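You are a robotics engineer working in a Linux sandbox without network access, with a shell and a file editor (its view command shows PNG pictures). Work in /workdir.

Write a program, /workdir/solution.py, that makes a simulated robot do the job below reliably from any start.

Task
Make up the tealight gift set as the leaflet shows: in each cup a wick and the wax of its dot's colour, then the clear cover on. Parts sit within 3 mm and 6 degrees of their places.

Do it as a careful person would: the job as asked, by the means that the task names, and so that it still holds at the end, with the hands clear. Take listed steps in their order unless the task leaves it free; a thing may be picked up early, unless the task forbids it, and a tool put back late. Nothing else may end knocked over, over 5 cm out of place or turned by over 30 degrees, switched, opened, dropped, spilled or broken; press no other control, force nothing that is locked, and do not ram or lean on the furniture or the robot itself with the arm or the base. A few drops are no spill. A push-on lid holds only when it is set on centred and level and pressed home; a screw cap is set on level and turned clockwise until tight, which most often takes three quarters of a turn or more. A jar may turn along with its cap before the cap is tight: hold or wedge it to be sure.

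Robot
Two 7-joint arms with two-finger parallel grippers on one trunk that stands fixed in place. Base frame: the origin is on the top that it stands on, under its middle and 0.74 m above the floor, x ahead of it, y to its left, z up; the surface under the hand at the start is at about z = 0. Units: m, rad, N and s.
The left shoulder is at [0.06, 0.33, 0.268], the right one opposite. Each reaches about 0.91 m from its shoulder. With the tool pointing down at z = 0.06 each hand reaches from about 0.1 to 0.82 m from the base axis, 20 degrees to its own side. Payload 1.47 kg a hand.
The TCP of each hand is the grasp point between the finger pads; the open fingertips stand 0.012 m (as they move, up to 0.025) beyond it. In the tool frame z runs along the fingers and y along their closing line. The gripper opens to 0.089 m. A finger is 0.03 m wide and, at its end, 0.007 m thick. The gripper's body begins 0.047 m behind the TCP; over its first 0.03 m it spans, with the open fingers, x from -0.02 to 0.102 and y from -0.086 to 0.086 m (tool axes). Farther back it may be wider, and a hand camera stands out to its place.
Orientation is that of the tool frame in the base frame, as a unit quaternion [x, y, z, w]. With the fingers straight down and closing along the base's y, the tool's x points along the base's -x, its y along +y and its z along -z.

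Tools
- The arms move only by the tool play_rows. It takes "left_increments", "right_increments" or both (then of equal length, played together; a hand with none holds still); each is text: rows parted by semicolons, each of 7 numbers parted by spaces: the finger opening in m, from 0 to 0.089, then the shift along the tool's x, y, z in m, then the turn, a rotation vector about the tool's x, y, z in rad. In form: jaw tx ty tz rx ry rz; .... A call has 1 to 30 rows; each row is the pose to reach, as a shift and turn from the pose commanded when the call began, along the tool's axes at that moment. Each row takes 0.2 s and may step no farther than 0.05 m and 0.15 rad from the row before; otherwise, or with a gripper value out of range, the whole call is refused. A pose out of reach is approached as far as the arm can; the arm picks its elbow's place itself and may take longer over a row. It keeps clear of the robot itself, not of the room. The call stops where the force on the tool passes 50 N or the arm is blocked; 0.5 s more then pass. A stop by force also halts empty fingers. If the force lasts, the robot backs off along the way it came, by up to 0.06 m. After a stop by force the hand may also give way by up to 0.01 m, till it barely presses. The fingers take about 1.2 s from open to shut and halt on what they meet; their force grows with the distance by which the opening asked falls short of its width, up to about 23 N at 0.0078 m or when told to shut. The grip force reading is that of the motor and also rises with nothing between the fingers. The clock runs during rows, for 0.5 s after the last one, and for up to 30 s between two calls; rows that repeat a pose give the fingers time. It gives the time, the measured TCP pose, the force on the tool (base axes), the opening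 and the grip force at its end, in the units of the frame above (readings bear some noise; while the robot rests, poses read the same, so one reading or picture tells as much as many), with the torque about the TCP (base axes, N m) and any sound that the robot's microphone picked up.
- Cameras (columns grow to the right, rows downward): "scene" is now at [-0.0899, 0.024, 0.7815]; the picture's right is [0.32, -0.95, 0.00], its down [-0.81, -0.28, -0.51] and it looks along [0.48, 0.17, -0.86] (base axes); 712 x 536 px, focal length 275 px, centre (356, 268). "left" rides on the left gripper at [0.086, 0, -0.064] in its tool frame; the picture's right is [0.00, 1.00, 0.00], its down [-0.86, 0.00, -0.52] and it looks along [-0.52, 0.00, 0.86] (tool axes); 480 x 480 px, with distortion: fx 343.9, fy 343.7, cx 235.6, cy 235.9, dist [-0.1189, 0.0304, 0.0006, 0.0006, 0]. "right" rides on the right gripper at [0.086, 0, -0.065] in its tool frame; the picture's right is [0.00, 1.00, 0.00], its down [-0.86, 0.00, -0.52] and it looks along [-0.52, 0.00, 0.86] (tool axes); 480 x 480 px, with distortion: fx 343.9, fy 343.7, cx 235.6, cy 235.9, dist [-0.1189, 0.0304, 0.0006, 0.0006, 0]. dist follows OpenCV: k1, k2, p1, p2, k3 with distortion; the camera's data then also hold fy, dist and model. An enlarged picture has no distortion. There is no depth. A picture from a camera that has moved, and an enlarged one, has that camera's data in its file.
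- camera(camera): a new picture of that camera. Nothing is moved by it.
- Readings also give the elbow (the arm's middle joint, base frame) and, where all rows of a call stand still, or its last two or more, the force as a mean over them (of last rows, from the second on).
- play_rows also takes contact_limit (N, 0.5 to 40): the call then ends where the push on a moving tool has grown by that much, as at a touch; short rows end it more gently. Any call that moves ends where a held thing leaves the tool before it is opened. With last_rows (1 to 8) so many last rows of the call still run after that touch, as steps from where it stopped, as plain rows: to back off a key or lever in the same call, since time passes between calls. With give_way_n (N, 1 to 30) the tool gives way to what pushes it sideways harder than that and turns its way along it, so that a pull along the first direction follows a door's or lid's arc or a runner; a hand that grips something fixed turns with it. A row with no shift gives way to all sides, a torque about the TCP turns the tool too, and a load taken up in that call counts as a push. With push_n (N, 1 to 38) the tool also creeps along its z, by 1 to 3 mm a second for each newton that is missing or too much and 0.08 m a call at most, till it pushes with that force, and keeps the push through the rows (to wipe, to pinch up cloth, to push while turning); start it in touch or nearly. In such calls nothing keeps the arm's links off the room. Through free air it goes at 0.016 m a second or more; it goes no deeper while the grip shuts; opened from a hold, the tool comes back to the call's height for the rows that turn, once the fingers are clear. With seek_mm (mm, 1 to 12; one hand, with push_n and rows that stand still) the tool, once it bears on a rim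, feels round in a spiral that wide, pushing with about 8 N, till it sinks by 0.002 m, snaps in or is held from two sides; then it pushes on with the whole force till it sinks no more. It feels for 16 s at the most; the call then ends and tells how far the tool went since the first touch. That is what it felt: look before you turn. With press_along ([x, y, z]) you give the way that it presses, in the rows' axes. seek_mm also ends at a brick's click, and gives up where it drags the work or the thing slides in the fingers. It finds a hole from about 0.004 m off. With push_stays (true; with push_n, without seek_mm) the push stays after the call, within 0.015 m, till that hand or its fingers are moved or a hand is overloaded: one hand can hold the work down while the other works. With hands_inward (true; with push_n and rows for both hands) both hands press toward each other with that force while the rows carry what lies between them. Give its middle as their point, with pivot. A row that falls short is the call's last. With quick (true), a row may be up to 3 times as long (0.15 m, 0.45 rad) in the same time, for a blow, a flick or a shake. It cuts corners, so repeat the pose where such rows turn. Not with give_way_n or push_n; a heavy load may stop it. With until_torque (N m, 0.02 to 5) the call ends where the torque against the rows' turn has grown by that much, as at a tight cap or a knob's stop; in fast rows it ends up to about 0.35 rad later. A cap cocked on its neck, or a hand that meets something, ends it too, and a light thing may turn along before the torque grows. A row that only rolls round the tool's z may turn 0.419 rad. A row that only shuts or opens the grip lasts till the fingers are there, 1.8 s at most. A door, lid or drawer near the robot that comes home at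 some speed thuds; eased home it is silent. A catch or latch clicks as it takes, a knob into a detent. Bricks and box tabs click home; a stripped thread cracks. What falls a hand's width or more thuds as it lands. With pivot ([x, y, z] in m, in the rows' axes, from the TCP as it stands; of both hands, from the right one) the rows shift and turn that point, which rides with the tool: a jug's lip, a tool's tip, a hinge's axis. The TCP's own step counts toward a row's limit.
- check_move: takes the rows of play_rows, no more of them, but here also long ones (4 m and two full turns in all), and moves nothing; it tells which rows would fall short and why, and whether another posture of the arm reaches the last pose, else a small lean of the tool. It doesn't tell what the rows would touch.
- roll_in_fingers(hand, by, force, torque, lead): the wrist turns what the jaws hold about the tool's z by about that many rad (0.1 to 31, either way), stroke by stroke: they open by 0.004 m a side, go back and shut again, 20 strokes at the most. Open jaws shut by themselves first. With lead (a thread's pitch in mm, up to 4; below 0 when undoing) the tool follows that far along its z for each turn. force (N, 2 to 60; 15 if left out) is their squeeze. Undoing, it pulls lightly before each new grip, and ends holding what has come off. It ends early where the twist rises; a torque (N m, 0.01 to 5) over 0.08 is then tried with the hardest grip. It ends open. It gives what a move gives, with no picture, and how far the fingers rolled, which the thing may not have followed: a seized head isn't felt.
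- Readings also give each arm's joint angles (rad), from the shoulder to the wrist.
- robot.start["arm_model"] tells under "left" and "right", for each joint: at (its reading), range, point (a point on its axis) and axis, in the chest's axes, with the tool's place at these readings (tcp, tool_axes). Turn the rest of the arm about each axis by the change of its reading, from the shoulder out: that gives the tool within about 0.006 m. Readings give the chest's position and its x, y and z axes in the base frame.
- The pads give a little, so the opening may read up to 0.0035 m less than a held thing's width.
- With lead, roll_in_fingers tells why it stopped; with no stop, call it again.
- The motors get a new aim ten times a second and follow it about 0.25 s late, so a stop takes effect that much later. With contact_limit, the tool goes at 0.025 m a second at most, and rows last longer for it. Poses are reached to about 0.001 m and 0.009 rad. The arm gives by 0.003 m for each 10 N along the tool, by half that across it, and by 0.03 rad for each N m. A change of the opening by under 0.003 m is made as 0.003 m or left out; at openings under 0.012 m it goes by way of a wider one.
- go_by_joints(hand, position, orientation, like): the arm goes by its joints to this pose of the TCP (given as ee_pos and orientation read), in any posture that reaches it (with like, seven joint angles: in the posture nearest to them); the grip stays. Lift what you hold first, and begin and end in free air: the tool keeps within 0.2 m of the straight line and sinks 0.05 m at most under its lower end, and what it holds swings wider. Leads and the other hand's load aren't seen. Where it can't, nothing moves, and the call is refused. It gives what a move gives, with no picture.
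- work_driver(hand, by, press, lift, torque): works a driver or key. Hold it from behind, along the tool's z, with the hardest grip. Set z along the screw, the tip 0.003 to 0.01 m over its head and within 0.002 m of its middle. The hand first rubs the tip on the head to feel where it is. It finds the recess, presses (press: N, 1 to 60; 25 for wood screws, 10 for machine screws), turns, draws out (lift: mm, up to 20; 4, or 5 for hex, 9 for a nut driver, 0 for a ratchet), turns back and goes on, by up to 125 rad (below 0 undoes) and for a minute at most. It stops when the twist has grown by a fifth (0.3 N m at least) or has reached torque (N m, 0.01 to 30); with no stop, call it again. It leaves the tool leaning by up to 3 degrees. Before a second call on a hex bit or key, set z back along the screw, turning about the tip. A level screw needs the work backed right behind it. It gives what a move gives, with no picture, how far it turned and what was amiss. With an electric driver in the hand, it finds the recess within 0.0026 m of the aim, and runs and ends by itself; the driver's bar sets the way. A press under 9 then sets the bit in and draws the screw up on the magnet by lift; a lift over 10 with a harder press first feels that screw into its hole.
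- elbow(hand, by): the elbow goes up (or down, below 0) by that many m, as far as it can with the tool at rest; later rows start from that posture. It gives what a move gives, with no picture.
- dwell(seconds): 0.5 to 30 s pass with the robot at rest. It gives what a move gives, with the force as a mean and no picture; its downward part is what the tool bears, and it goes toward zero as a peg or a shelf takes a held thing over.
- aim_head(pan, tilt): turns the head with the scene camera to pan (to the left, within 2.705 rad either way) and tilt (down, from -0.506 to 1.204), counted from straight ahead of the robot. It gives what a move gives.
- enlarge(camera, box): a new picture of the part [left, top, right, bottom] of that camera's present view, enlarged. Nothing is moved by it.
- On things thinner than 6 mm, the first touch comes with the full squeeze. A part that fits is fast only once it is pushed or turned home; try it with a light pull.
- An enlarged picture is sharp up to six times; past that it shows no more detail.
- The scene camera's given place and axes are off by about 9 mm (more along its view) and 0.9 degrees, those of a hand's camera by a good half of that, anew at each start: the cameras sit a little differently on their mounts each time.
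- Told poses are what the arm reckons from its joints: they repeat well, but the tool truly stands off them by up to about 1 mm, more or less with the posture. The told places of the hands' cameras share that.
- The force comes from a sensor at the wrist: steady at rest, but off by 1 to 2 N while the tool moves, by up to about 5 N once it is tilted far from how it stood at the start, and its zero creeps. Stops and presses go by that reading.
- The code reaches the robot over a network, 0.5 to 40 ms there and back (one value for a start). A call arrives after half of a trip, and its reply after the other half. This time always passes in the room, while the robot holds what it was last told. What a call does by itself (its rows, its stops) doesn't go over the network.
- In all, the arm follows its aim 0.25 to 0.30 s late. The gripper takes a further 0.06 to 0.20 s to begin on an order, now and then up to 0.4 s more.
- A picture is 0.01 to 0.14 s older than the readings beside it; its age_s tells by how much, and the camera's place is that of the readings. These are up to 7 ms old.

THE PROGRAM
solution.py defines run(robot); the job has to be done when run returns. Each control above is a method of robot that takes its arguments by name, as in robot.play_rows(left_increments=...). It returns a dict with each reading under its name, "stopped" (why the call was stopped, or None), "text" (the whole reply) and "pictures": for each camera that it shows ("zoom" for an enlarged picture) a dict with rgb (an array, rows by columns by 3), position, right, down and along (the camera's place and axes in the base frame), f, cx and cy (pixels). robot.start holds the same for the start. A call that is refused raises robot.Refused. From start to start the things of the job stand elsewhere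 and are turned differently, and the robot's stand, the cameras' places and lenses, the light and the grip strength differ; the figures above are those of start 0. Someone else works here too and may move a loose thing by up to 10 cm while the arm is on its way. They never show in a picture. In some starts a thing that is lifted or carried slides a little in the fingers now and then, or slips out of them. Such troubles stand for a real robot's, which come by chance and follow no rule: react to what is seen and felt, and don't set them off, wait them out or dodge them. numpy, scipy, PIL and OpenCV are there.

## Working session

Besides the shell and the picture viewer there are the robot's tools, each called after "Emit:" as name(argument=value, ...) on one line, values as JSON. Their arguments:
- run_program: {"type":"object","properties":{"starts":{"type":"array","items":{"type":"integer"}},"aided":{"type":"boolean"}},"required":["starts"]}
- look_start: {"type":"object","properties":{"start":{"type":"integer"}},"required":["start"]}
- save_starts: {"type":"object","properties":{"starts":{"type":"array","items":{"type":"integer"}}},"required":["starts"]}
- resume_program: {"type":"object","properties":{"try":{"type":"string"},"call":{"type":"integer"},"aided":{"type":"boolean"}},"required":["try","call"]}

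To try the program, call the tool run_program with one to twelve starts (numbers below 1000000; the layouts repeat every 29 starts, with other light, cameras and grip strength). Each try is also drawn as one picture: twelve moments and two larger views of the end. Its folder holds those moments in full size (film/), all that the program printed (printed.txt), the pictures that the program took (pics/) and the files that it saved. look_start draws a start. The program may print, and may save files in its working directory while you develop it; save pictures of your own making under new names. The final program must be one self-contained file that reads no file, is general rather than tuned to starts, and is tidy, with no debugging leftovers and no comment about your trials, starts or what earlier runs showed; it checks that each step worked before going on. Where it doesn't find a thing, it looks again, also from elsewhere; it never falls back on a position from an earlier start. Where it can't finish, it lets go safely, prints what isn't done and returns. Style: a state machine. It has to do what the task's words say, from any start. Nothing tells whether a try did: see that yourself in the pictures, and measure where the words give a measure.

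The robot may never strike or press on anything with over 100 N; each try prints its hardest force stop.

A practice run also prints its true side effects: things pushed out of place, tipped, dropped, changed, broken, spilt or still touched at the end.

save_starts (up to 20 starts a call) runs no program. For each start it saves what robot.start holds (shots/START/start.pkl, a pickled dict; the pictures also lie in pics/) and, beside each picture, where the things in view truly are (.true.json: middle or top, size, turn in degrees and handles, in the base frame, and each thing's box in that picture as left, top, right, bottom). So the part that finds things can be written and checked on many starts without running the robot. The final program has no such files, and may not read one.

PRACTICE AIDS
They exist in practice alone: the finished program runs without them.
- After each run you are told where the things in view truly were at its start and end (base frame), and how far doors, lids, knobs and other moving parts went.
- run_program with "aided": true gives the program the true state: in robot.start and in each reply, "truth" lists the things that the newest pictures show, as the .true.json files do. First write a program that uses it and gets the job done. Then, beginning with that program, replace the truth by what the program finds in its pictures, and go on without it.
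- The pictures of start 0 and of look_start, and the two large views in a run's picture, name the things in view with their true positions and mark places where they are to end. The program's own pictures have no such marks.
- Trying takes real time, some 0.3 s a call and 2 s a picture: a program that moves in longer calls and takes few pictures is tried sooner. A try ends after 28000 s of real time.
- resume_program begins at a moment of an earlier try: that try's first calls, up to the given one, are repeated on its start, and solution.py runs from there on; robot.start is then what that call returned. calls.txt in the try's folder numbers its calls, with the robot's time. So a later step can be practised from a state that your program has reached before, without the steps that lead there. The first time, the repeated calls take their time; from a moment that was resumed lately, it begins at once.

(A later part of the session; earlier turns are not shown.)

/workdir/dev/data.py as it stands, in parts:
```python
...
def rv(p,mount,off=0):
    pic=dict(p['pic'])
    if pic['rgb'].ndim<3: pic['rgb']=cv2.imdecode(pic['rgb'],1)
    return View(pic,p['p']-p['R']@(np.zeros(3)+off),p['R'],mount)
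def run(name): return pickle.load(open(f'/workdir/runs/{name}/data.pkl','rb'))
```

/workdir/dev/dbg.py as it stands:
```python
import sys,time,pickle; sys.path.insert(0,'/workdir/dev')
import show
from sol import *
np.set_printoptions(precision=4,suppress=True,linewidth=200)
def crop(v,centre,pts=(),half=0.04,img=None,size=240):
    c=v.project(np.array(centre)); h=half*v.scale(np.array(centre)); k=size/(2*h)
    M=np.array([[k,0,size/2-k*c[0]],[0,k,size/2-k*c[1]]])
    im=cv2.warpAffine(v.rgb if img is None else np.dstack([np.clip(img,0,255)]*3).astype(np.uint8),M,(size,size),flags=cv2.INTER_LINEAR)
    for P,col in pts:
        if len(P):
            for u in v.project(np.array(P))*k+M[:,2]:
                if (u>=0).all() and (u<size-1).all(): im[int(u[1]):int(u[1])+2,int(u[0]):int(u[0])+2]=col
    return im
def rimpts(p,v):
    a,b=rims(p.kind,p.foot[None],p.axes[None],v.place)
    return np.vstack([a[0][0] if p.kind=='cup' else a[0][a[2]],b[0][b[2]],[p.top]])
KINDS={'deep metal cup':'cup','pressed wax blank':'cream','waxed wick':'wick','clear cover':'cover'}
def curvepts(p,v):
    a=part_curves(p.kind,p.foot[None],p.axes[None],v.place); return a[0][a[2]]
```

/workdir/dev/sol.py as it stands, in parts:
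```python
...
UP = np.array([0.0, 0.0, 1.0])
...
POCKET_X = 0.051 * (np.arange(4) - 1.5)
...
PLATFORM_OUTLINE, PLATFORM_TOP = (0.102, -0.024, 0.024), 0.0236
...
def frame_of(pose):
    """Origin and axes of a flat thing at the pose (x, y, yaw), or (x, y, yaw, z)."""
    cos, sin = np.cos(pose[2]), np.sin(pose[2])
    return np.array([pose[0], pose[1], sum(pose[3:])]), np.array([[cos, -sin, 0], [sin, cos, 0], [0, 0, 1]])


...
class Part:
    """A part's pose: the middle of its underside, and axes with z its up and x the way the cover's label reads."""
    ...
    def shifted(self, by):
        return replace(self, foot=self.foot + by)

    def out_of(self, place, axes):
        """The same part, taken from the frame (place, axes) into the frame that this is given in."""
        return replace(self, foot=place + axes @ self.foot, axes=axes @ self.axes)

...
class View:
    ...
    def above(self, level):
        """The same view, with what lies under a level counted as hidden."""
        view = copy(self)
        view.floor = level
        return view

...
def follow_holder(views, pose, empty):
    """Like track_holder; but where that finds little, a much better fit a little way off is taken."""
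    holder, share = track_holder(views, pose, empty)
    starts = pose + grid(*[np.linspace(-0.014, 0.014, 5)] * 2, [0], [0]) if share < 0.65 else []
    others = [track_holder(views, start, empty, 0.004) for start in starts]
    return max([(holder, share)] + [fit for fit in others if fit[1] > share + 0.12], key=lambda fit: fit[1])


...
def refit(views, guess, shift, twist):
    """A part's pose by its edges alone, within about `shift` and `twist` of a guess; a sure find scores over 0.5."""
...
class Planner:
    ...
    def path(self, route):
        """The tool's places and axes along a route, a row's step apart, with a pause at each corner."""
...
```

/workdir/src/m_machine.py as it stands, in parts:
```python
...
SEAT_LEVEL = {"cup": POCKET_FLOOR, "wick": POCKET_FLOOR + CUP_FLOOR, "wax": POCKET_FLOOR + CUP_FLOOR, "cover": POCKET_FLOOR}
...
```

```bash
cd /workdir; cat src/d_parts.py src/e_edges.py
```

```text
# ---------------------------------------------------------------- finding cups and waxes

MAP_STEP = 0.0025
FAINT = 0.3
RANDOM = np.random.default_rng(0)


def table_cells(area, step=MAP_STEP):
    """A grid of table points (x, y) over the area [low corner, high corner]."""
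    return np.stack(np.meshgrid(*(np.arange(a, b, step) for a, b in area.T), indexing="ij"), -1)


def flatten(view, image, cells, z):
    """An image of the view laid onto the level z, and where that is seen."""
    pixels = view.project(np.dstack([cells, np.full(cells.shape[:2], z)]))
    return sample(image, pixels), view.shows(pixels)


def mosaic(views, images, cells, z, wanted=True):
    """The mean of the views' images laid onto the level z; 0 where no view sees it."""
    total, count = np.zeros((2,) + cells.shape[:2], np.float32)
    for view, image in zip(views, images):
        corners = view.on_level(grid([0, view.size[0]], [0, view.size[1]]), z)[:, :2]
        near = wanted & ((cells >= corners.min(0)) & (cells <= corners.max(0))).all(2)
        pixels = view.project(np.c_[cells[near], np.full(near.sum(), z)])
        seen = view.shows(pixels)
        total[near] += sample(image, pixels) * seen
        count[near] += seen
    return total / np.maximum(count, 1)


def peaks(scores, cells, spacing, least, count):
    best = (scores >= least) & (scores == ndimage.maximum_filter(scores, int(spacing / MAP_STEP) | 1))
    found = []
    for point in cells[best][np.argsort(-scores[best])]:
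        if len(found) < count and all(np.linalg.norm(point - other) > spacing / 2 for other in found):
            found.append(point)
    return found


def evidence(view, kind):
    """An image that rises by 1 or more from the table to a part of this kind."""
    if kind in WAXES[:3]:
        return view.tint / (-0.25 if kind == "teal" else 0.25)
    return view.warmth / -0.14


def round_spots(views, kind, area, count):
    """Table points where the views show a round patch that may be this kind of part."""
    cells = table_cells(area)
    radius = SIZES[kind][0]
    inner, outer = (radius - 0.008, radius + (0.007 if kind == "cup" else 0.012))
    total, weight = np.zeros((2,) + cells.shape[:2])
    for view in views:
        image = (view.hues == WAXES.index(kind)).astype(np.float32) if kind in WAXES[:3] else evidence(view, kind)
        flat, seen = flatten(view, image, cells, 0.023)
        if kind not in WAXES[:3]:
            seen &= np.abs(flatten(view, view.tint, cells, 0.023)[0]) < 0.2
        flat = np.where(seen, flat, np.nan)
        for way in circle(0, 1, 12)[0][:, :2] / MAP_STEP:
            inside, outside = (ndimage.shift(flat, np.round(-way * r), order=0, cval=np.nan) for r in (inner, outer))
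            known = np.isfinite(inside + outside)
            total += np.where(known, np.clip(inside - outside, -1, 1), 0)
            weight += known
    return peaks(total / (weight + 4), cells, 0.03, 0.35, count)


def rims(kind, feet, axes, eye, count=24):
    """Points, tangents and visibility of the upper and lower rim of cylinders, each rim as far as it is outline."""
    radius, height = SIZES[kind]
    outward, along = (v @ axes.transpose(0, 2, 1) for v in circle(0, 1, count))
    up = axes[:, None, :, 2]
    low = feet[:, None] + radius * outward + CHAMFER * up
    high = low + (height - CHAMFER - (kind in WAXES) * CHAMFER) * up
    side_seen = ((eye - low) * outward).sum(2) > 0
    return ((high, along, side_seen != (((eye - high) * up).sum(2) > 0)),
            (low, along, side_seen != (((eye - low) * up).sum(2) < 0)))


def outline_contrast(view, image, kind, feet, axes, gap):
    """Sum of the evidence's fall across each pose's outline, and the number of points seen."""
    high, low = rims(kind, feet, axes, view.place)
    if kind == "cup":
        facing = ((view.place - high[0][:, :1]) * axes[:, None, :, 2]).sum(2) > 0.03
        points, tangents, visible = high[0], high[1], np.broadcast_to(facing, high[2].shape)
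    else:
        points, tangents, visible = (np.concatenate(pair, 1) for pair in zip(high, low))
    pixels, across = normals(view, points, tangents)
    across *= np.sign(((pixels - pixels.mean(1, keepdims=True)) * across).sum(2, keepdims=True))
    across *= gap * view.scale(feet[0])
    seen = visible & view.shows(pixels + across)
    fall = np.clip(sample(image, pixels - across) - sample(image, pixels + across), -1, 2.5)
    fall = np.where(fall > 1, 0.9 + 0.1 * fall, fall)
    if kind not in WAXES[:3]:
        fall *= np.abs(sample(view.tint, pixels - 2 * across)) < 0.2
    return (fall * seen).sum(1), seen.sum(1)


def hole_darkness(view, feet, axes):
    """How clearly a wax's hole shows in the middle of its top, from 0 to 1; and whether it is in sight."""
    tops = feet + axes[:, :, 2] * SIZES["cream"][1]
    ring = view.project(tops[:, None] + circle(0, 0.006, 6)[0] @ axes.transpose(0, 2, 1))
    depth = sample(view.light, ring).min(1) - sample(view.light, view.project(tops))
    seen = view.shows(ring).all(1) & ((unit(view.place - tops) * axes[:, :, 2]).sum(1) > 0.3)
    return np.clip(depth / 0.6, 0, 1) * seen, seen


def blotchiness(views, part):
    """How uneven the light is over a part's top: low for a wax, high for the mirror inside a cup."""
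    rings = np.array([circle(UP * SIZES[part.kind][1], r, 24)[0] for r in np.arange(0.005, 0.0151, 0.002)])
    steps = []
    for view in views:
        pixels = view.project(rings @ part.axes.T + part.foot)
        if view.shows(pixels).all() and unit(view.place - part.top) @ part.up > 0.4:
            steps.append(np.abs(np.diff(sample(view.light, pixels), 2, axis=0)).mean())
    return np.median(steps) if steps else np.nan


def colour_at(views, point):
    """The name of the colour that the views show round a point; cream stands for any pale one."""
    pixels = [view.project(circle(point, 0.004, 8)[0]) for view in views]
    tones = np.concatenate([sample(view.tones, p)[view.shows(p)] for view, p in zip(views, pixels)])
    return WAXES[hue_of(np.median(tones, 0))] if len(tones) else None


def has_colour(views, part):
    return part.kind not in WAXES or colour_at(views, part.middle + UP * 0.012) == part.kind


def looks_like(views, part):
    """Whether the views show a part's colour where it is, and tell a cup and the cream wax apart."""
    blotchy = blotchiness(views, part) if part.kind in ("cup", "cream") else np.nan
    return has_colour(views, part) and not (blotchy < 0.04 if part.kind == "cup" else blotchy > 0.04)


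def afloat(kind, feet, axes):
    """By how much poses sink into the table or hang above a board."""
    lowest = feet[:, 2] - foot_height(kind, axes)
    return np.maximum(np.abs(lowest - BOARD_TOP / 2) - BOARD_TOP / 2 - 0.0015, 0)


def climb(kind, score, feet, axes, rounds, pivot=0.7):
    """Random search for the best pose. Each round is (sampling gap, shift, turn) and keeps the best few."""
    lever = SIZES[kind][1] * pivot
    for gap, shift, twist in rounds:
        best = np.argsort(-score(feet, axes, gap))[:12].repeat(30)
        noise = RANDOM.normal(size=(2, len(best), 3)) * RANDOM.random((len(best), 1))
        noise[:, ::30] = 0
        held = feet[best] + axes[best, :, 2] * lever + noise[0] * shift
        axes = axes[best] @ turn(noise[1] * twist)
        feet = held - axes[:, :, 2] * lever
    scores = score(feet, axes, rounds[-1][0])
    return Part(kind, feet[scores.argmax()], axes[scores.argmax()], scores.max())


def resting(kind, spot, reach, step, axes, pivot):
    """Poses on the table or on a board, with the point `pivot` of the way up the axis near the spot."""
    offsets = grid(*[np.arange(-reach, reach + 1e-6, step)] * 2, [0, BOARD_TOP])
    feet = -axes[:, :, 2] * SIZES[kind][1] * pivot + np.r_[spot, 0]
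    feet[:, 2] = foot_height(kind, axes)
    return (feet[:, None] + offsets).reshape(-1, 3), axes.repeat(len(offsets), 0)


def facing_views(views, spot):
    """The few views that show most of a spot."""
    ring = circle(np.r_[spot, 0.02], 0.025, 8)[0]
    shown = [view.shows(view.project(ring)).sum() * view.scale(ring[0]) ** 0.5 for view in views]
    return [views[i] for i in np.argsort(shown)[::-1][:4] if shown[i] > 0.3 * max(shown)]


def fit_round(views, kind, spot):
    """The pose of a loose cup or wax near a spot, with a score of about 1 for a sure find."""
    views = facing_views(views, spot)
    if not views:
        return Part(kind, np.r_[spot, 0])
    images = [evidence(view, kind) for view in views]

    def score(feet, axes, gap):
        fall, seen = np.sum([outline_contrast(view, image, kind, feet, axes, gap)
                             for view, image in zip(views, images)], 0)
        total = fall / (np.maximum(seen, 36) + 4)
        if kind != "cup":
            dark, seen = np.sum([hole_darkness(view, feet, axes) for view in views], 0)
            total *= 1 - min(0.0004 / gap, 0.4) * (1 - dark / np.maximum(seen, 1))
        return total - 40 * afloat(kind, feet, axes) - 0.03 * np.sqrt(np.abs(1 - axes[:, 2, 2]))

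    axes = np.concatenate([[np.eye(3)], tilted([0.4], 8), tilted([np.pi / 2], 12)])
    feet, axes = resting(kind, spot, 0.009, 0.003, axes, 1 if kind == "cup" else 0.5)
    rounds = [(0.004, 0.003, 0.2), (0.003, 0.002, 0.15), (0.002, 0.0015, 0.1), (0.0015, 0.001, 0.06),
              (0.001, 0.0007, 0.04), (0.001, 0.0005, 0.03), (0.001, 0.0003, 0.02)]
    return climb(kind, score, feet, axes, rounds)


# ---------------------------------------------------------------- parts by their edges

def stem_outline(feet, up, eye):
    """Points, tangents and visibility of the outlines of wicks' stems: the rounded tip and the two sides."""
    tip = feet + up * (SIZES["wick"][1] - STEM_RADIUS)
    side = unit(np.cross(up, tip - eye))
    onward = unit(np.cross(tip - eye, side))
    angle, level = np.linspace(-1, 1, 5)[:, None, None], np.linspace(COLLAR_TOP + 0.001, 0.036, 12)[:, None, None]
    points = np.vstack([tip + STEM_RADIUS * (np.cos(angle) * onward + np.sin(angle) * side),
                        feet + level * up + STEM_RADIUS * side, feet + level * up - STEM_RADIUS * side])
    tangents = np.vstack([np.cos(angle) * side - np.sin(angle) * onward, np.tile(up, (2 * len(level), 1, 1))])
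    return points.swapaxes(0, 1), tangents.swapaxes(0, 1), np.ones((len(feet), len(points)), bool)


COVER_HALVES = np.array([COVER_HALF_LENGTH, SIZES["cover"][0], SIZES["cover"][1] / 2])
# Points on the cover's twelve edges, clear of the label, as shares of its half sizes from its middle.
COVER_EDGES = np.vstack([grid(np.outer([-1, 1], np.linspace(0.33, 0.93, 5)).ravel(), [-1, 1], [-1, 1]),
                         grid([-1, 1], np.linspace(-0.75, 0.75, 6), [-1, 1]), grid([-1, 1], [-1, 1], np.linspace(-0.75, 0.75, 6))])


def cover_outline(feet, axes, eye):
    """Points and tangents of the edges of covers, and which of them are outline."""
    middles, sides = feet + axes[:, :, 2] * COVER_HALVES[2], np.trunc(COVER_EDGES)
    facing = np.einsum("ni,nij->nj", eye - middles, axes)[:, None] * sides > COVER_HALVES
    points, tangents = (v @ axes.transpose(0, 2, 1) for v in (COVER_EDGES * COVER_HALVES, 1 - np.abs(sides)))
    return points + middles[:, None], tangents, facing.sum(2) == 1


def part_curves(kind, feet, axes, eye):
    """Points, tangents and visibility of the edges that parts at these poses show to the eye."""
    radius, height = SIZES[kind]
    facing = (((eye - feet) * axes[:, :, 2]).sum(1) > height * (kind != "wick"))[:, None]

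    def posed(curve, visible=True):
        points, tangents = (v @ axes.transpose(0, 2, 1) for v in curve)
        return points + feet[:, None], tangents, np.broadcast_to(visible, points.shape[:2])

    if kind == "cover":
        label = [segment((x, -radius, height), (x, radius, height), 16) for x in (-LABEL_HALF_LENGTH, LABEL_HALF_LENGTH)]
        squarely, outline = (unit(eye - feet) * axes[:, :, 2]).sum(1, keepdims=True) > 0.55, cover_outline(feet, axes, eye)
        return join_rows([posed(join([rectangle(COVER_HALF_LENGTH, -radius, radius, height), *label]), squarely),
                          (*outline[:2], outline[2] & ~squarely)])
    if kind == "wick":
        def ring(level, ring_radius, count, whole=False):
            points, tangents, _ = posed(circle(UP * level, ring_radius, count))
            return points, tangents, whole | (((eye - points) * (points - points.mean(1, keepdims=True))).sum(2) > 0)

        return join_rows([ring(DISC_HEIGHT, radius, 32, facing), ring(0, radius, 16, ~facing), ring(COLLAR_TOP, COLLAR_RADIUS, 12),
                          ring(DISC_HEIGHT, COLLAR_RADIUS, 12), stem_outline(feet, axes[:, :, 2], eye)])
    high, low = rims(kind, feet, axes, eye, 48)
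    outward = unit(high[0] - high[0].mean(1, keepdims=True))
    if kind == "cup":
        mouth, throat = posed(circle(UP * height, CUP_MOUTH, 48)), posed(circle(UP * (height - CHAMFER), CUP_THROAT, 48))
        bevel_seen = ((eye - high[0]) * (0.65 * axes[:, None, :, 2] - outward)).sum(2, keepdims=True) > 0
        inner = np.where(bevel_seen, throat[0], mouth[0]), mouth[1], mouth[2] & facing
        return join_rows([(*high[:2], high[2] | facing), inner, low])
    side_seen = ((eye - high[0]) * outward).sum(2) > 0
    bevel_seen = ((eye - high[0]) * (outward + axes[:, None, :, 2])).sum(2) > 0
    return join_rows([posed(circle(UP * height, radius - CHAMFER, 48), facing & (side_seen | ~bevel_seen)),
                      posed(circle(UP * height, HOLE_RADIUS, 16), facing), (*high[:2], bevel_seen), low])


def join_rows(curves):
    return tuple(np.concatenate(part, 1) for part in zip(*curves))


def edge_contrast(view, kind, feet, axes, gap):
    """Sum of the change of tone across each pose's edges, at most 1 a point, and the number of points seen."""
    points, tangents, visible = part_curves(kind, feet, axes, view.place)
    pixels, across = normals(view, points, tangents)
    across *= gap * view.scale(feet[0])
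    seen = visible & view.shows(pixels) & (points[..., 2] > view.floor)
    change = np.linalg.norm((sample(view.tones, pixels + across) - sample(view.tones, pixels - across)) * EDGE_GAIN, axis=2)
    return (np.tanh(change / 0.25) * seen).sum(1), seen.sum(1)


def nudged(part, x, pivot):
    """A part shifted by x[:3] and turned by x[3:] about a pivot."""
    twist = turn(x[3:])
    return replace(part, foot=pivot + x[:3] + twist @ (part.foot - pivot), axes=twist @ part.axes)


def refine(views, part, reaches, stiffness):
    """A part's pose fitted to its edges; its score becomes the share of them that was found."""
    def curves(x, view):
        moved = nudged(part, x, part.top)
        return [v[0] for v in part_curves(part.kind, moved.foot[None], moved.axes[None], view.place)]

    x, share = fit_edges(views, curves, np.zeros(6), reaches, stiffness)
    return replace(nudged(part, x, part.top), score=share)


def edge_likeness(views, kind, feet, axes, gap):
    change, seen = np.sum([edge_contrast(view, kind, feet, axes, gap) for view in views], 0)
    return change / (seen + 8)


def refit(views, guess, shift, twist):
    """A part's pose by its edges alone, within about `shift` and `twist` of a guess; a sure find scores over 0.5."""
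    def score(feet, axes, gap):
        strayed = np.linalg.norm(feet - guess.foot, axis=1) / shift + np.linalg.norm(axes[:, :, 2] - guess.up, axis=1) / twist
        return edge_likeness(views, guess.kind, feet, axes, gap) - 0.02 * strayed

    moves = RANDOM.uniform(-1, 1, (2, 2000, 3))
    rounds = [(max(shift * k / 2, 0.0004), shift * k, twist * k) for k in (0.6, 0.35, 0.2, 0.1)]
    found = climb(guess.kind, score, guess.foot + moves[0] * shift, turn(moves[1] * twist) @ guess.axes, rounds)
    fits = [refine(views, part, (0.0007, 0.0004, 0.0003), np.array([30, 30, 100, 2, 2, 2])) for part in (guess, found)]
    best = max(fits, key=lambda part: score(part.foot[None], part.axes[None], 0.0004)[0])
    return replace(best, score=edge_likeness(views, best.kind, best.foot[None], best.axes[None], 0.0004)[0])


def level_shift(view, part, reach):
    """The level shift that best lays a part on its edges in one view, and how much like it the view then looks."""
    best = np.zeros(3)
    for step, gap in ((reach / 5, 0.001), (reach / 15, 0.0005), (reach / 50, 0.0004)):
        shifts = best + grid(*[np.arange(-5, 6) * step] * 2, [0])
        scores = edge_likeness([view], part.kind, part.foot + shifts, np.tile(part.axes, (len(shifts), 1, 1)), gap)
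        best = shifts[(scores - 8 * np.linalg.norm(shifts, axis=1)).argmax()]
    return best, scores.max()


def fit_held(view, expected):
    """The pose of a part between the fingers, in the tool frame: it can only slide and swing in the pads' plane."""
    def scores(feet, axes, gap):
        strayed = np.linalg.norm((feet - expected.foot) * [2, 2, 1], axis=1) + 0.02 * np.linalg.norm(axes[:, :, 2] - expected.up, axis=1)
        return edge_likeness([view], expected.kind, feet, axes, gap) - 0.1 * np.sqrt(strayed / 0.01)

    steps = np.arange(-6, 6.1) * 0.0015
    swing = np.arange(-6, 6.1) * (0.02 if expected.kind == "cover" else 0.07)
    moves = grid(steps, [0], steps + 0.003, [0], swing, [0])
    twists = turn(moves[:, 3:])
    rough = scores(expected.top + moves[:, :3] + twists @ (expected.foot - expected.top), twists @ expected.axes, 0.0008)
    stiffness = np.array([200, 1000, 100, 20, 5, 20] if expected.kind == "wick" else [30, 30, 30, 20, 1, 1])

    def best_of(starts):
        fits = [refine([view], part, (0.0008, 0.0004, 0.0003), stiffness) for part in starts]
        return max(fits, key=lambda part: scores(part.foot[None], part.axes[None], 0.0003)[0] + part.score / 2)

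    part = best_of([expected] + [nudged(expected, moves[i], expected.top) for i in np.argsort(-rough)[:2]])
    ray = unit(part.top - view.place)
    return best_of(replace(part, foot=part.foot + ray * step) for step in (0, -0.003, 0.003))
```

```bash
cd /workdir/dev; cat data.py; cat t30.py; grep -n "examined\|== \|SETBACK" ../runs/029*305*/log.txt | sed -n 1,60p | cut -c1-200; ls ../runs | tail -20
```

```text
import sys; sys.path.insert(0,'/workdir/dev')
from dbg import *
import glob,os
def rv(p,mount,off=0):
    pic=dict(p['pic'])
    if pic['rgb'].ndim<3: pic['rgb']=cv2.imdecode(pic['rgb'],1)
    return View(pic,p['p']-p['R']@(np.zeros(3)+off),p['R'],mount)
def run(name): return pickle.load(open(f'/workdir/runs/{name}/data.pkl','rb'))
from data import *
import multiprocessing as mp
cv2.setNumThreads(1)
def load(name):
    try: D=run(name)
    except Exception: return []
    out=[]
    for d in D['data']:
        if d['state'] not in('inspect','verify') or d['step'] is None or d['step'][0]!='wick': continue
        P=d['pics']
        G=[P[i:i+4] for i in range(0,len(P)-3,4)]
        pockets=[d['step'][1]] if d['state']=='verify' else range(4)
        if d['state']=='verify' and d['call']%3 and name!='026_start293': continue
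        for g,k in zip(G,pockets):
            if not g[1]['box']: continue
            V=[rv(p,D['mount']) for p in (g[0],g[2])]; E=[rv(p,D['mount']) for p in (g[1],g[3])]
            h,sh=track_holder(V,d['holder'],[],False)
            if sh<0.3: h=d['holder']
            seat=Part('wick',np.array([POCKET_X[k],0,SEAT_LEVEL['wick']])).out_of(*frame_of(h))
            T=[t for p in g for t in p['truth'] if 'wick' in t['name'] and np.linalg.norm(seat.middle-t['centre'])<0.012]
            E=[v.above(PLATFORM_TOP+0.002) for v in E]
            r=[]
            for a,b in((0.002,0.08),(0.003,0.15)):
                p=refit(E,seat,a,b); r+=[p.score,np.degrees(p.tilt),1000*np.linalg.norm(p.middle-seat.middle)]
            out.append((name,d['call'],k,T[0]['tilt'] if T else -1,*r))
    return out
names=sorted(os.path.basename(n) for n in glob.glob('/workdir/runs/0[12]*') if os.path.basename(n)[:3] in('016','018','020','024','025','026'))
with mp.Pool(2) as p: S=[o for r in p.map(load,names) for o in r]
A=np.array([s[3:] for s in S])
np.set_printoptions(suppress=True,precision=2,linewidth=200)
for nm,m in(('empty',A[:,0]<0),('upright',(A[:,0]>=0)&(A[:,0]<4))):
    print(nm,m.sum()); print(np.percentile(A[m],[0,1,50,99,100],axis=0))
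for s in S:
    if s[3]>=4: print(s[:3],np.array(s[3:]))
20:   examined ('cup', 3) 0.792 <cup [262.5 305.4  26.3] up[0.01 0.01 1.  ] t1 s0.80 err[ 0.5 -0.6  0.3] t0> [-0.4654  0.369   0.1969] 
37:   examined ('cup', 2) 0.873 <cup [301.9 287.8  26.4] up[0.01 0.01 1.  ] t1 s0.85 err[-0.1 -0.2  0.4] t0> [-0.3703  0.2888  0.6084] 
51:   examined ('cup', 1) 0.842 <cup [352.3 275.4  26.6] up[0.01 0.01 1.  ] t1 s0.86 err[0.3 0.4 0.6] t0> [ 0.3719 -0.1547  0.737 ] 
68:   examined ('cup', 0) 0.675 None None 
69:  !! SETBACK the part doesn't sit right w 0.0884
74:   examined ('cup', 0) 0.827 None None 
75:   examined ('cup', 1) 0.715 <cup [348.9 277.   26.1] up[ 0.   -0.01  1.  ] t1 s0.87 err[-0.1 -0.   0.1] t0> [ 0.4857 -0.5151  0.785 ] 
76:   examined ('cup', 2) 0.736 <cup [298.8 289.2  26.1] up[-0.01 -0.01  1.  ] t1 s0.87 err[0.8 0.2 0.1] t0> [-0.2742  0.0976  0.7036] 
77:   examined ('cup', 3) 0.686 <cup [249.9 300.7  26.3] up[ 0.   -0.01  1.  ] t1 s0.87 err[-0.1 -0.3  0.3] t0> [ 0.6353 -0.4263  0.5947] 
026_start293
026_start294
026_start295
026_start296
027_start293
028_start297
028_start298
028_start299
028_start300
028_start301
028_start302
028_start303
028_start304
028_start305
028_start306
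028_start307
028_start308
029_start304
029_start305
030_start305
```

```bash
cd /workdir/dev; cat > t34.py <<'EOF'
from data import *
import multiprocessing as mp
cv2.setNumThreads(1)
def load(name):
    try: D=run(name)
    except Exception: return []
    out=[]
    for d in D['data']:
        if d['state'] not in('inspect','verify') or d['step'] is None or d['step'][0]!='cup': continue
        if d['state']=='verify' and name!='029_start305' and d['call']%7: continue
        P=d['pics']
        G=[P[i:i+4] for i in range(0,len(P)-3,4)]
        pockets=[d['step'][1]] if d['state']=='verify' else range(4)
        for g,k in zip(G,pockets):
            if not g[1]['box']: continue
            V=[rv(p,D['mount']) for p in (g[0],g[2])]; E=[rv(p,D['mount']) for p in (g[1],g[3])]
            h,sh=follow_holder(V,d['holder'],[])
            if sh<0.3: h=d['holder']
            seat=Part('cup',np.array([POCKET_X[k],0,SEAT_LEVEL['cup']])).out_of(*frame_of(h))
            T=[t for p in g for t in p['truth'] if 'cup' in t['name'] and np.linalg.norm(seat.middle-t['centre'])<0.015]
            E=[v.above(PLATFORM_TOP+0.002) for v in E]
            r=[]
            for up,a,b in((0,0.002,0.08),(0.005,0.005,0.3)):
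                p=refit(E,seat.shifted(UP*up),a,b); r+=[p.score,np.degrees(p.tilt),1000*np.linalg.norm(p.middle-seat.middle), 1000*np.linalg.norm(p.middle-T[0]['centre']) if T else 0]
            out.append((name,d['call'],k,T[0]['tilt'] if T else -1,*r))
    return out
names=sorted(os.path.basename(n) for n in glob.glob('/workdir/runs/0[123]*') if os.path.basename(n)[:3] in('016','018','020','024','025','026','028','029'))
with mp.Pool(2) as p: S=[o for r in p.map(load,names) for o in r]
A=np.array([s[3:] for s in S])
np.set_printoptions(suppress=True,precision=2,linewidth=200)
for nm,m in(('empty',A[:,0]<0),('upright',(A[:,0]>=0)&(A[:,0]<4))):
    print(nm,m.sum()); print(np.percentile(A[m],[0,1,50,99,100],axis=0))
for s in S:
    if s[3]>=4: print(s[:3],np.array(s[3:]))
EOF
time python3 t34.py
```

```text
empty 39
[[-1.    0.21  0.37  0.77  0.    0.33  1.47  4.92  0.  ]
 [-1.    0.24  0.41  1.7   0.    0.34  1.49  5.02  0.  ]
 [-1.    0.41  3.58  5.24  0.    0.43  6.31  6.79  0.  ]
 [-1.    0.49  7.94  7.49  0.    0.53 28.78 10.42  0.  ]
 [-1.    0.49  9.03  7.49  0.    0.56 31.38 10.88  0.  ]]
upright 88
[[0.   0.75 0.35 0.24 0.1  0.74 0.35 0.4  0.1 ]
 [0.   0.75 0.42 0.39 0.11 0.74 0.38 0.42 0.1 ]
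 [0.   0.84 0.83 0.87 0.55 0.83 0.88 0.89 0.55]
 [0.   0.88 1.65 1.42 1.72 0.88 2.6  1.43 1.77]
 [0.   0.88 2.2  1.47 1.77 0.88 2.72 1.48 1.81]]
('029_start305', 221, 0) [20.    0.47  5.1   1.79  6.52  0.82 19.84  8.21  1.62]
('029_start305', 264, 0) [20.    0.43  1.03  2.51  4.85  0.79 19.76  8.45  1.63]
real	2m12.355s
user	3m29.134s
sys	0m36.820s
```

```bash
cd /workdir/dev; cat spy.py | head -90; grep -h "SETBACK" ../runs/0{16,18,20,24,25,26,28}*/log.txt | sed 's/ w 0\.[0-9]*//' | sort | uniq -c | sort -rn
```

```text
import pickle, time, traceback
np.set_printoptions(precision=4, suppress=True, linewidth=250)
NAMES={'deep metal cup':'cup','pressed wax blank':'wax','waxed wick':'wick','clear cover':'cover','tealight holder':'holder'}
CAP=3000
class SpyRobot:
    def __init__(s,robot,log): s.r=robot; s.start=robot.start; s.Refused=robot.Refused; s.log=log; s.truth=[]; s.n=0; s.last=robot.start
    def __getattr__(s,name):
        def call(**k):
            s.n+=1
            try: o=getattr(s.r,name)(**k)
            except s.Refused as e: print(f'   #{s.n} {name} REFUSED',e,k if name!='play_rows' else '',file=s.log); raise
            if o.get('truth') is not None and name in('camera','enlarge'): s.truth=[t for t in o['truth'] if 'size' in t]
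            if name in('camera','enlarge'): s.pic=o['pictures']['left' if name=='camera' else 'zoom']
            else: s.last=o
            snd=[l for l in o['text'].split('\n') if 'sound' in l.lower() or 'microphone' in l.lower()]
            if (o.get('stopped') and 'as much as was asked' not in o['stopped']) or snd or 'seek_mm' in k: print(f'   #{s.n} {name} stop:',str(o.get('stopped'))[:130],snd,'p',o.get('left_ee_pos'),'F',o.get('left_wrist_force'),'w',o.get('left_grip_width'),[l for l in o['text'].split('\n') if not l.startswith(('left_','right_','clock','chest','head'))] if 'seek_mm' in k else '',file=s.log)
            return o
        return call
class SpyMachine(Machine):
    def __init__(s,robot):
        s.log=open('log.txt','w',buffering=1); s.data=[]; s.state=None; s.t0=time.time()
        super().__init__(SpyRobot(robot,s.log))
        for n in 'make_room survey calibrate take_stock seek_wicks choose locate grasp drag carry insert verify inspect search_holder set_down recover finish'.split():
            if hasattr(s,n): setattr(s,n,s.wrap(n,getattr(s,n)))
    def wrap(s,n,f):
        def g(*a):
            s.state=n; s.data.append(dict(state=n,step=s.step,call=s.robot.n,part=s.pk(s.part),held=s.pk(s.held),holder=s.scene.holder,loose=[s.pk(p) for p in s.scene.loose],seated={k:s.pk(p) for k,p in s.scene.seated.items()},pics=[],colours=s.colours))
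            if n!='choose': print(f'[{n}] {s.step} call {s.robot.n} clock {s.robot.last["clock"]:.0f} real {time.time()-s.t0:.0f} cpu {time.process_time():.0f}',file=s.log)
            if time.time()-s.t0>CAP: raise KeyboardInterrupt
            try: r=f(*a)
            except Exception as e: print('  !! SETBACK' if isinstance(e,(Setback,s.robot.Refused)) else traceback.format_exc(),e,'w',s.arm.width,file=s.log); raise
            if n in('take_stock','seek_wicks','search_holder') and r==s.choose:
                T=[t for d in s.data[-5:] for p in d['pics'] for t in p['truth']]
                print('      loose',len(s.scene.loose),'missing',[k for k in SIZES if s.missing(k)>0],[s.fmt(p,T) for p in s.scene.loose if p.tilt>0.1 or 'err' not in s.fmt(p,T)],file=s.log)
            return r
        return g
    def travel(s,goal):
        q0=s.arm.joints
        try: super().travel(goal)
        finally:
            if goal.joints is not None:
                r=s.arm.row_to(goal.place,goal.axes); d=np.abs(s.arm.joints-goal.joints)[3:].max()
                s.data[-1].setdefault('moves',[]).append((q0,goal.joints,s.arm.joints,goal.place,goal.axes,r))
                if d>1.3 or s.arm.joints[3]>3.12 or np.linalg.norm(r[:3])>0.004 or np.linalg.norm(r[3:])>0.02: print('   travel to',goal.place,'left',r,'q',s.arm.joints.round(2),'plan',goal.joints.round(2),file=s.log)
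    def dump(s):
        if time.time()-getattr(s,'td',s.t0)>600: s.td=time.time(); s.save()
    def save(s): pickle.dump(dict(data=s.data,mount=s.mount,start={k:v for k,v in s.robot.start.items() if k!='pictures'}),open('data.pkl','wb'))
    def pk(s,p): return p and (p.kind,p.foot,p.axes,p.score)
    def snap(s,box=None):
        p0,R0=s.arm.place,s.arm.axes; v=super().snap(box); creep=s.arm.row_to(p0,R0)
        pic=dict(s.robot.pic); pic['rgb']=cv2.imencode('.png',pic['rgb'])[1]
        s.data[-1]['pics'].append(dict(pic=pic,p=s.arm.place,R=s.arm.axes,w=s.arm.width,truth=s.robot.truth,box=box,creep=creep,held=s.pk(s.held)))
        return v
    def fmt(s,a,T=None):
        if isinstance(a,list): return '['+', '.join(s.fmt(x) for x in a)+']'
        if isinstance(a,Part):
            k='wax' if a.kind in WAXES else a.kind
            T=[t for t in (T or s.robot.truth) if NAMES.get(t['name'])==k]
            x=min(T,key=lambda t:np.linalg.norm(a.middle-t['centre'])) if T else None
            e=f" err{((a.middle-x['centre'])*1000).round(1)} t{x['tilt']}" if x and np.linalg.norm(a.middle-x['centre'])<0.02 else ''
            return f"<{a.kind} {(a.middle*1000).round(1)} up{a.up.round(2)} t{np.degrees(a.tilt):.0f} s{a.score:.2f}{e}>"
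        if isinstance(a,float): return f'{a:.3f}'
        return str(a)
    def note(s,*a):
        extra=''
        if a[0] in('holder','calibrated'): extra=[(t['centre'],t['yaw']) for t in s.robot.truth if 'holder' in t['name']]
        if a[0]=='held': extra='world '+s.fmt(a[1].out_of(s.arm.place,s.arm.axes))+s.fmt(a[2].out_of(s.arm.place,s.arm.axes))
        print('  ',*[s.fmt(x) for x in a],extra,file=s.log)
def run(robot):
    m=SpyMachine(robot)
    try: m.run()
    except KeyboardInterrupt: print('CAP')
    finally: m.save()
    print('calls',m.robot.n,'real',round(time.time()-m.t0))
     48   !! SETBACK the move was cut short
     31   !! SETBACK there is no room to take the part
     31   !! SETBACK no such part is in sight
     22   !! SETBACK the part has been moved
     19   !! SETBACK the fingers missed the part
     12   !! SETBACK there is no clear way
     10   !! SETBACK the part doesn't sit right
     10   !! SETBACK the fingers met something
      9   !! SETBACK the holder is not in sight
      7   !! SETBACK the part is not where it was
      2   !! SETBACK the part doesn't go in
      2   !! SETBACK the holder has been moved
```

```bash
cd /workdir/dev; grep -h "stop:" ../runs/0{16,18,20,24,25,26,28}*/log.txt | sed 's/^ *#[0-9]* //; s/ p \[.*//; s/[0-9.]\+/N/g' | cut -c1-150 | sort | uniq -c | sort -rn | head; for f in ../runs/0{16,18,20,24,25,26,28}*/log.txt; do awk -v f=$(basename $(dirname $f)) '/^\[/{st=$1" "$2" "$3} /stop:/ && /left the|leaves|slip|no longer/{match($0,/p \[[^]]*\]/); print f, st, substr($0,RSTART,RLENGTH)}' $f; done | head -70
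```

```text
     41 play_rows stop: stopped in row N (left hand): the held thing left the tool; the commanded pose is now the measured one []
      6 play_rows stop: None []
      4 play_rows stop: stopped in row N (left hand): it sank and bears again, or is held from two sides; the commanded pose is now the measured one []
016_start182 [grasp] ('wick', 0) p [0.2882, 0.536, 0.1191]
016_start182 [grasp] ('wick', 1) p [0.2896, 0.5385, 0.0797]
016_start182 [grasp] ('wax', 2) p [0.3257, -0.1274, 0.057]
016_start192 [grasp] ('wick', 1) p [0.4232, 0.5547, 0.1099]
016_start195 [grasp] ('wax', 2) p [0.2133, -0.0175, 0.0558]
016_start198 [carry] ('cup', 0) p [0.3109, 0.4299, 0.2196]
016_start198 [grasp] ('wax', 2) p [0.2676, 0.0078, 0.0548]
018_start212 [insert] ('cup', 0) p [0.3067, 0.1861, 0.0597]
018_start212 [carry] ('cup', 1) p [0.3782, 0.2161, 0.1126]
018_start213 [grasp] ('cup', 3) p [0.3532, 0.4979, 0.1022]
018_start213 [carry] ('cover', None) p [0.2072, 0.0656, 0.1941]
018_start224 [grasp] ('wick', 0) p [0.2731, 0.5846, 0.1134]
018_start230 [carry] ('wick', 1) p [0.3872, 0.4397, 0.1406]
018_start230 [grasp] ('wick', 3) p [0.481, 0.5094, 0.0542]
018_start230 [grasp] ('wick', 3) p [0.4733, 0.509, 0.0536]
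018_start230 [carry] ('cover', None) p [0.2961, 0.0937, 0.161]
020_start244 [grasp] ('wick', 0) p [0.3453, 0.4782, 0.0799]
020_start244 [set_down] ('cover', None) p [0.315, 0.212, 0.2911]
020_start251 [grasp] ('wick', 2) p [0.2981, 0.5995, 0.0812]
020_start258 [carry] ('wick', 1) p [0.3871, 0.24, 0.1289]
020_start258 [carry] ('wax', 2) p [0.3032, 0.0651, 0.1496]
020_start258 [set_down] ('cover', None) p [0.349, 0.3161, 0.1664]
024_start264 [grasp] ('wick', 2) p [0.2477, 0.4443, 0.1167]
024_start271 [grasp] ('wick', 3) p [0.2384, 0.582, 0.1133]
024_start271 [set_down] ('wick', 1) p [0.3161, 0.4386, 0.094]
024_start272 [set_down] ('wick', 3) p [0.3209, 0.4591, 0.189]
024_start272 [set_down] ('wick', 3) p [0.2943, 0.4917, 0.0557]
025_start274 [carry] ('cup', 0) p [0.3307, 0.3545, 0.1121]
025_start274 [grasp] ('wick', 0) p [0.3952, 0.5305, 0.0694]
025_start274 [carry] ('wick', 0) p [0.3672, 0.3273, 0.1882]
025_start278 [grasp] ('wax', 1) p [0.2487, -0.1174, 0.0706]
025_start278 [carry] ('cover', None) p [0.2271, 0.0628, 0.1606]
025_start283 [grasp] ('wax', 1) p [0.1756, 0.0135, 0.1048]
026_start290 [carry] ('wick', 0) p [0.4213, 0.3971, 0.1367]
028_start297 [grasp] ('wax', 1) p [0.3151, 0.0168, 0.0708]
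028_start298 [grasp] ('cup', 3) p [0.3767, 0.303, 0.0561]
028_start298 [grasp] ('wick', 1) p [0.4414, 0.3407, 0.0703]
028_start299 [carry] ('wick', 1) p [0.418, 0.3229, 0.1249]
028_start300 [grasp] ('wax', 1) p [0.28, -0.0483, 0.1107]
028_start305 [carry] ('cover', None) p [0.3907, 0.063, 0.1581]
028_start307 [carry] ('wick', 0) p [0.2913, 0.4147, 0.1253]
```

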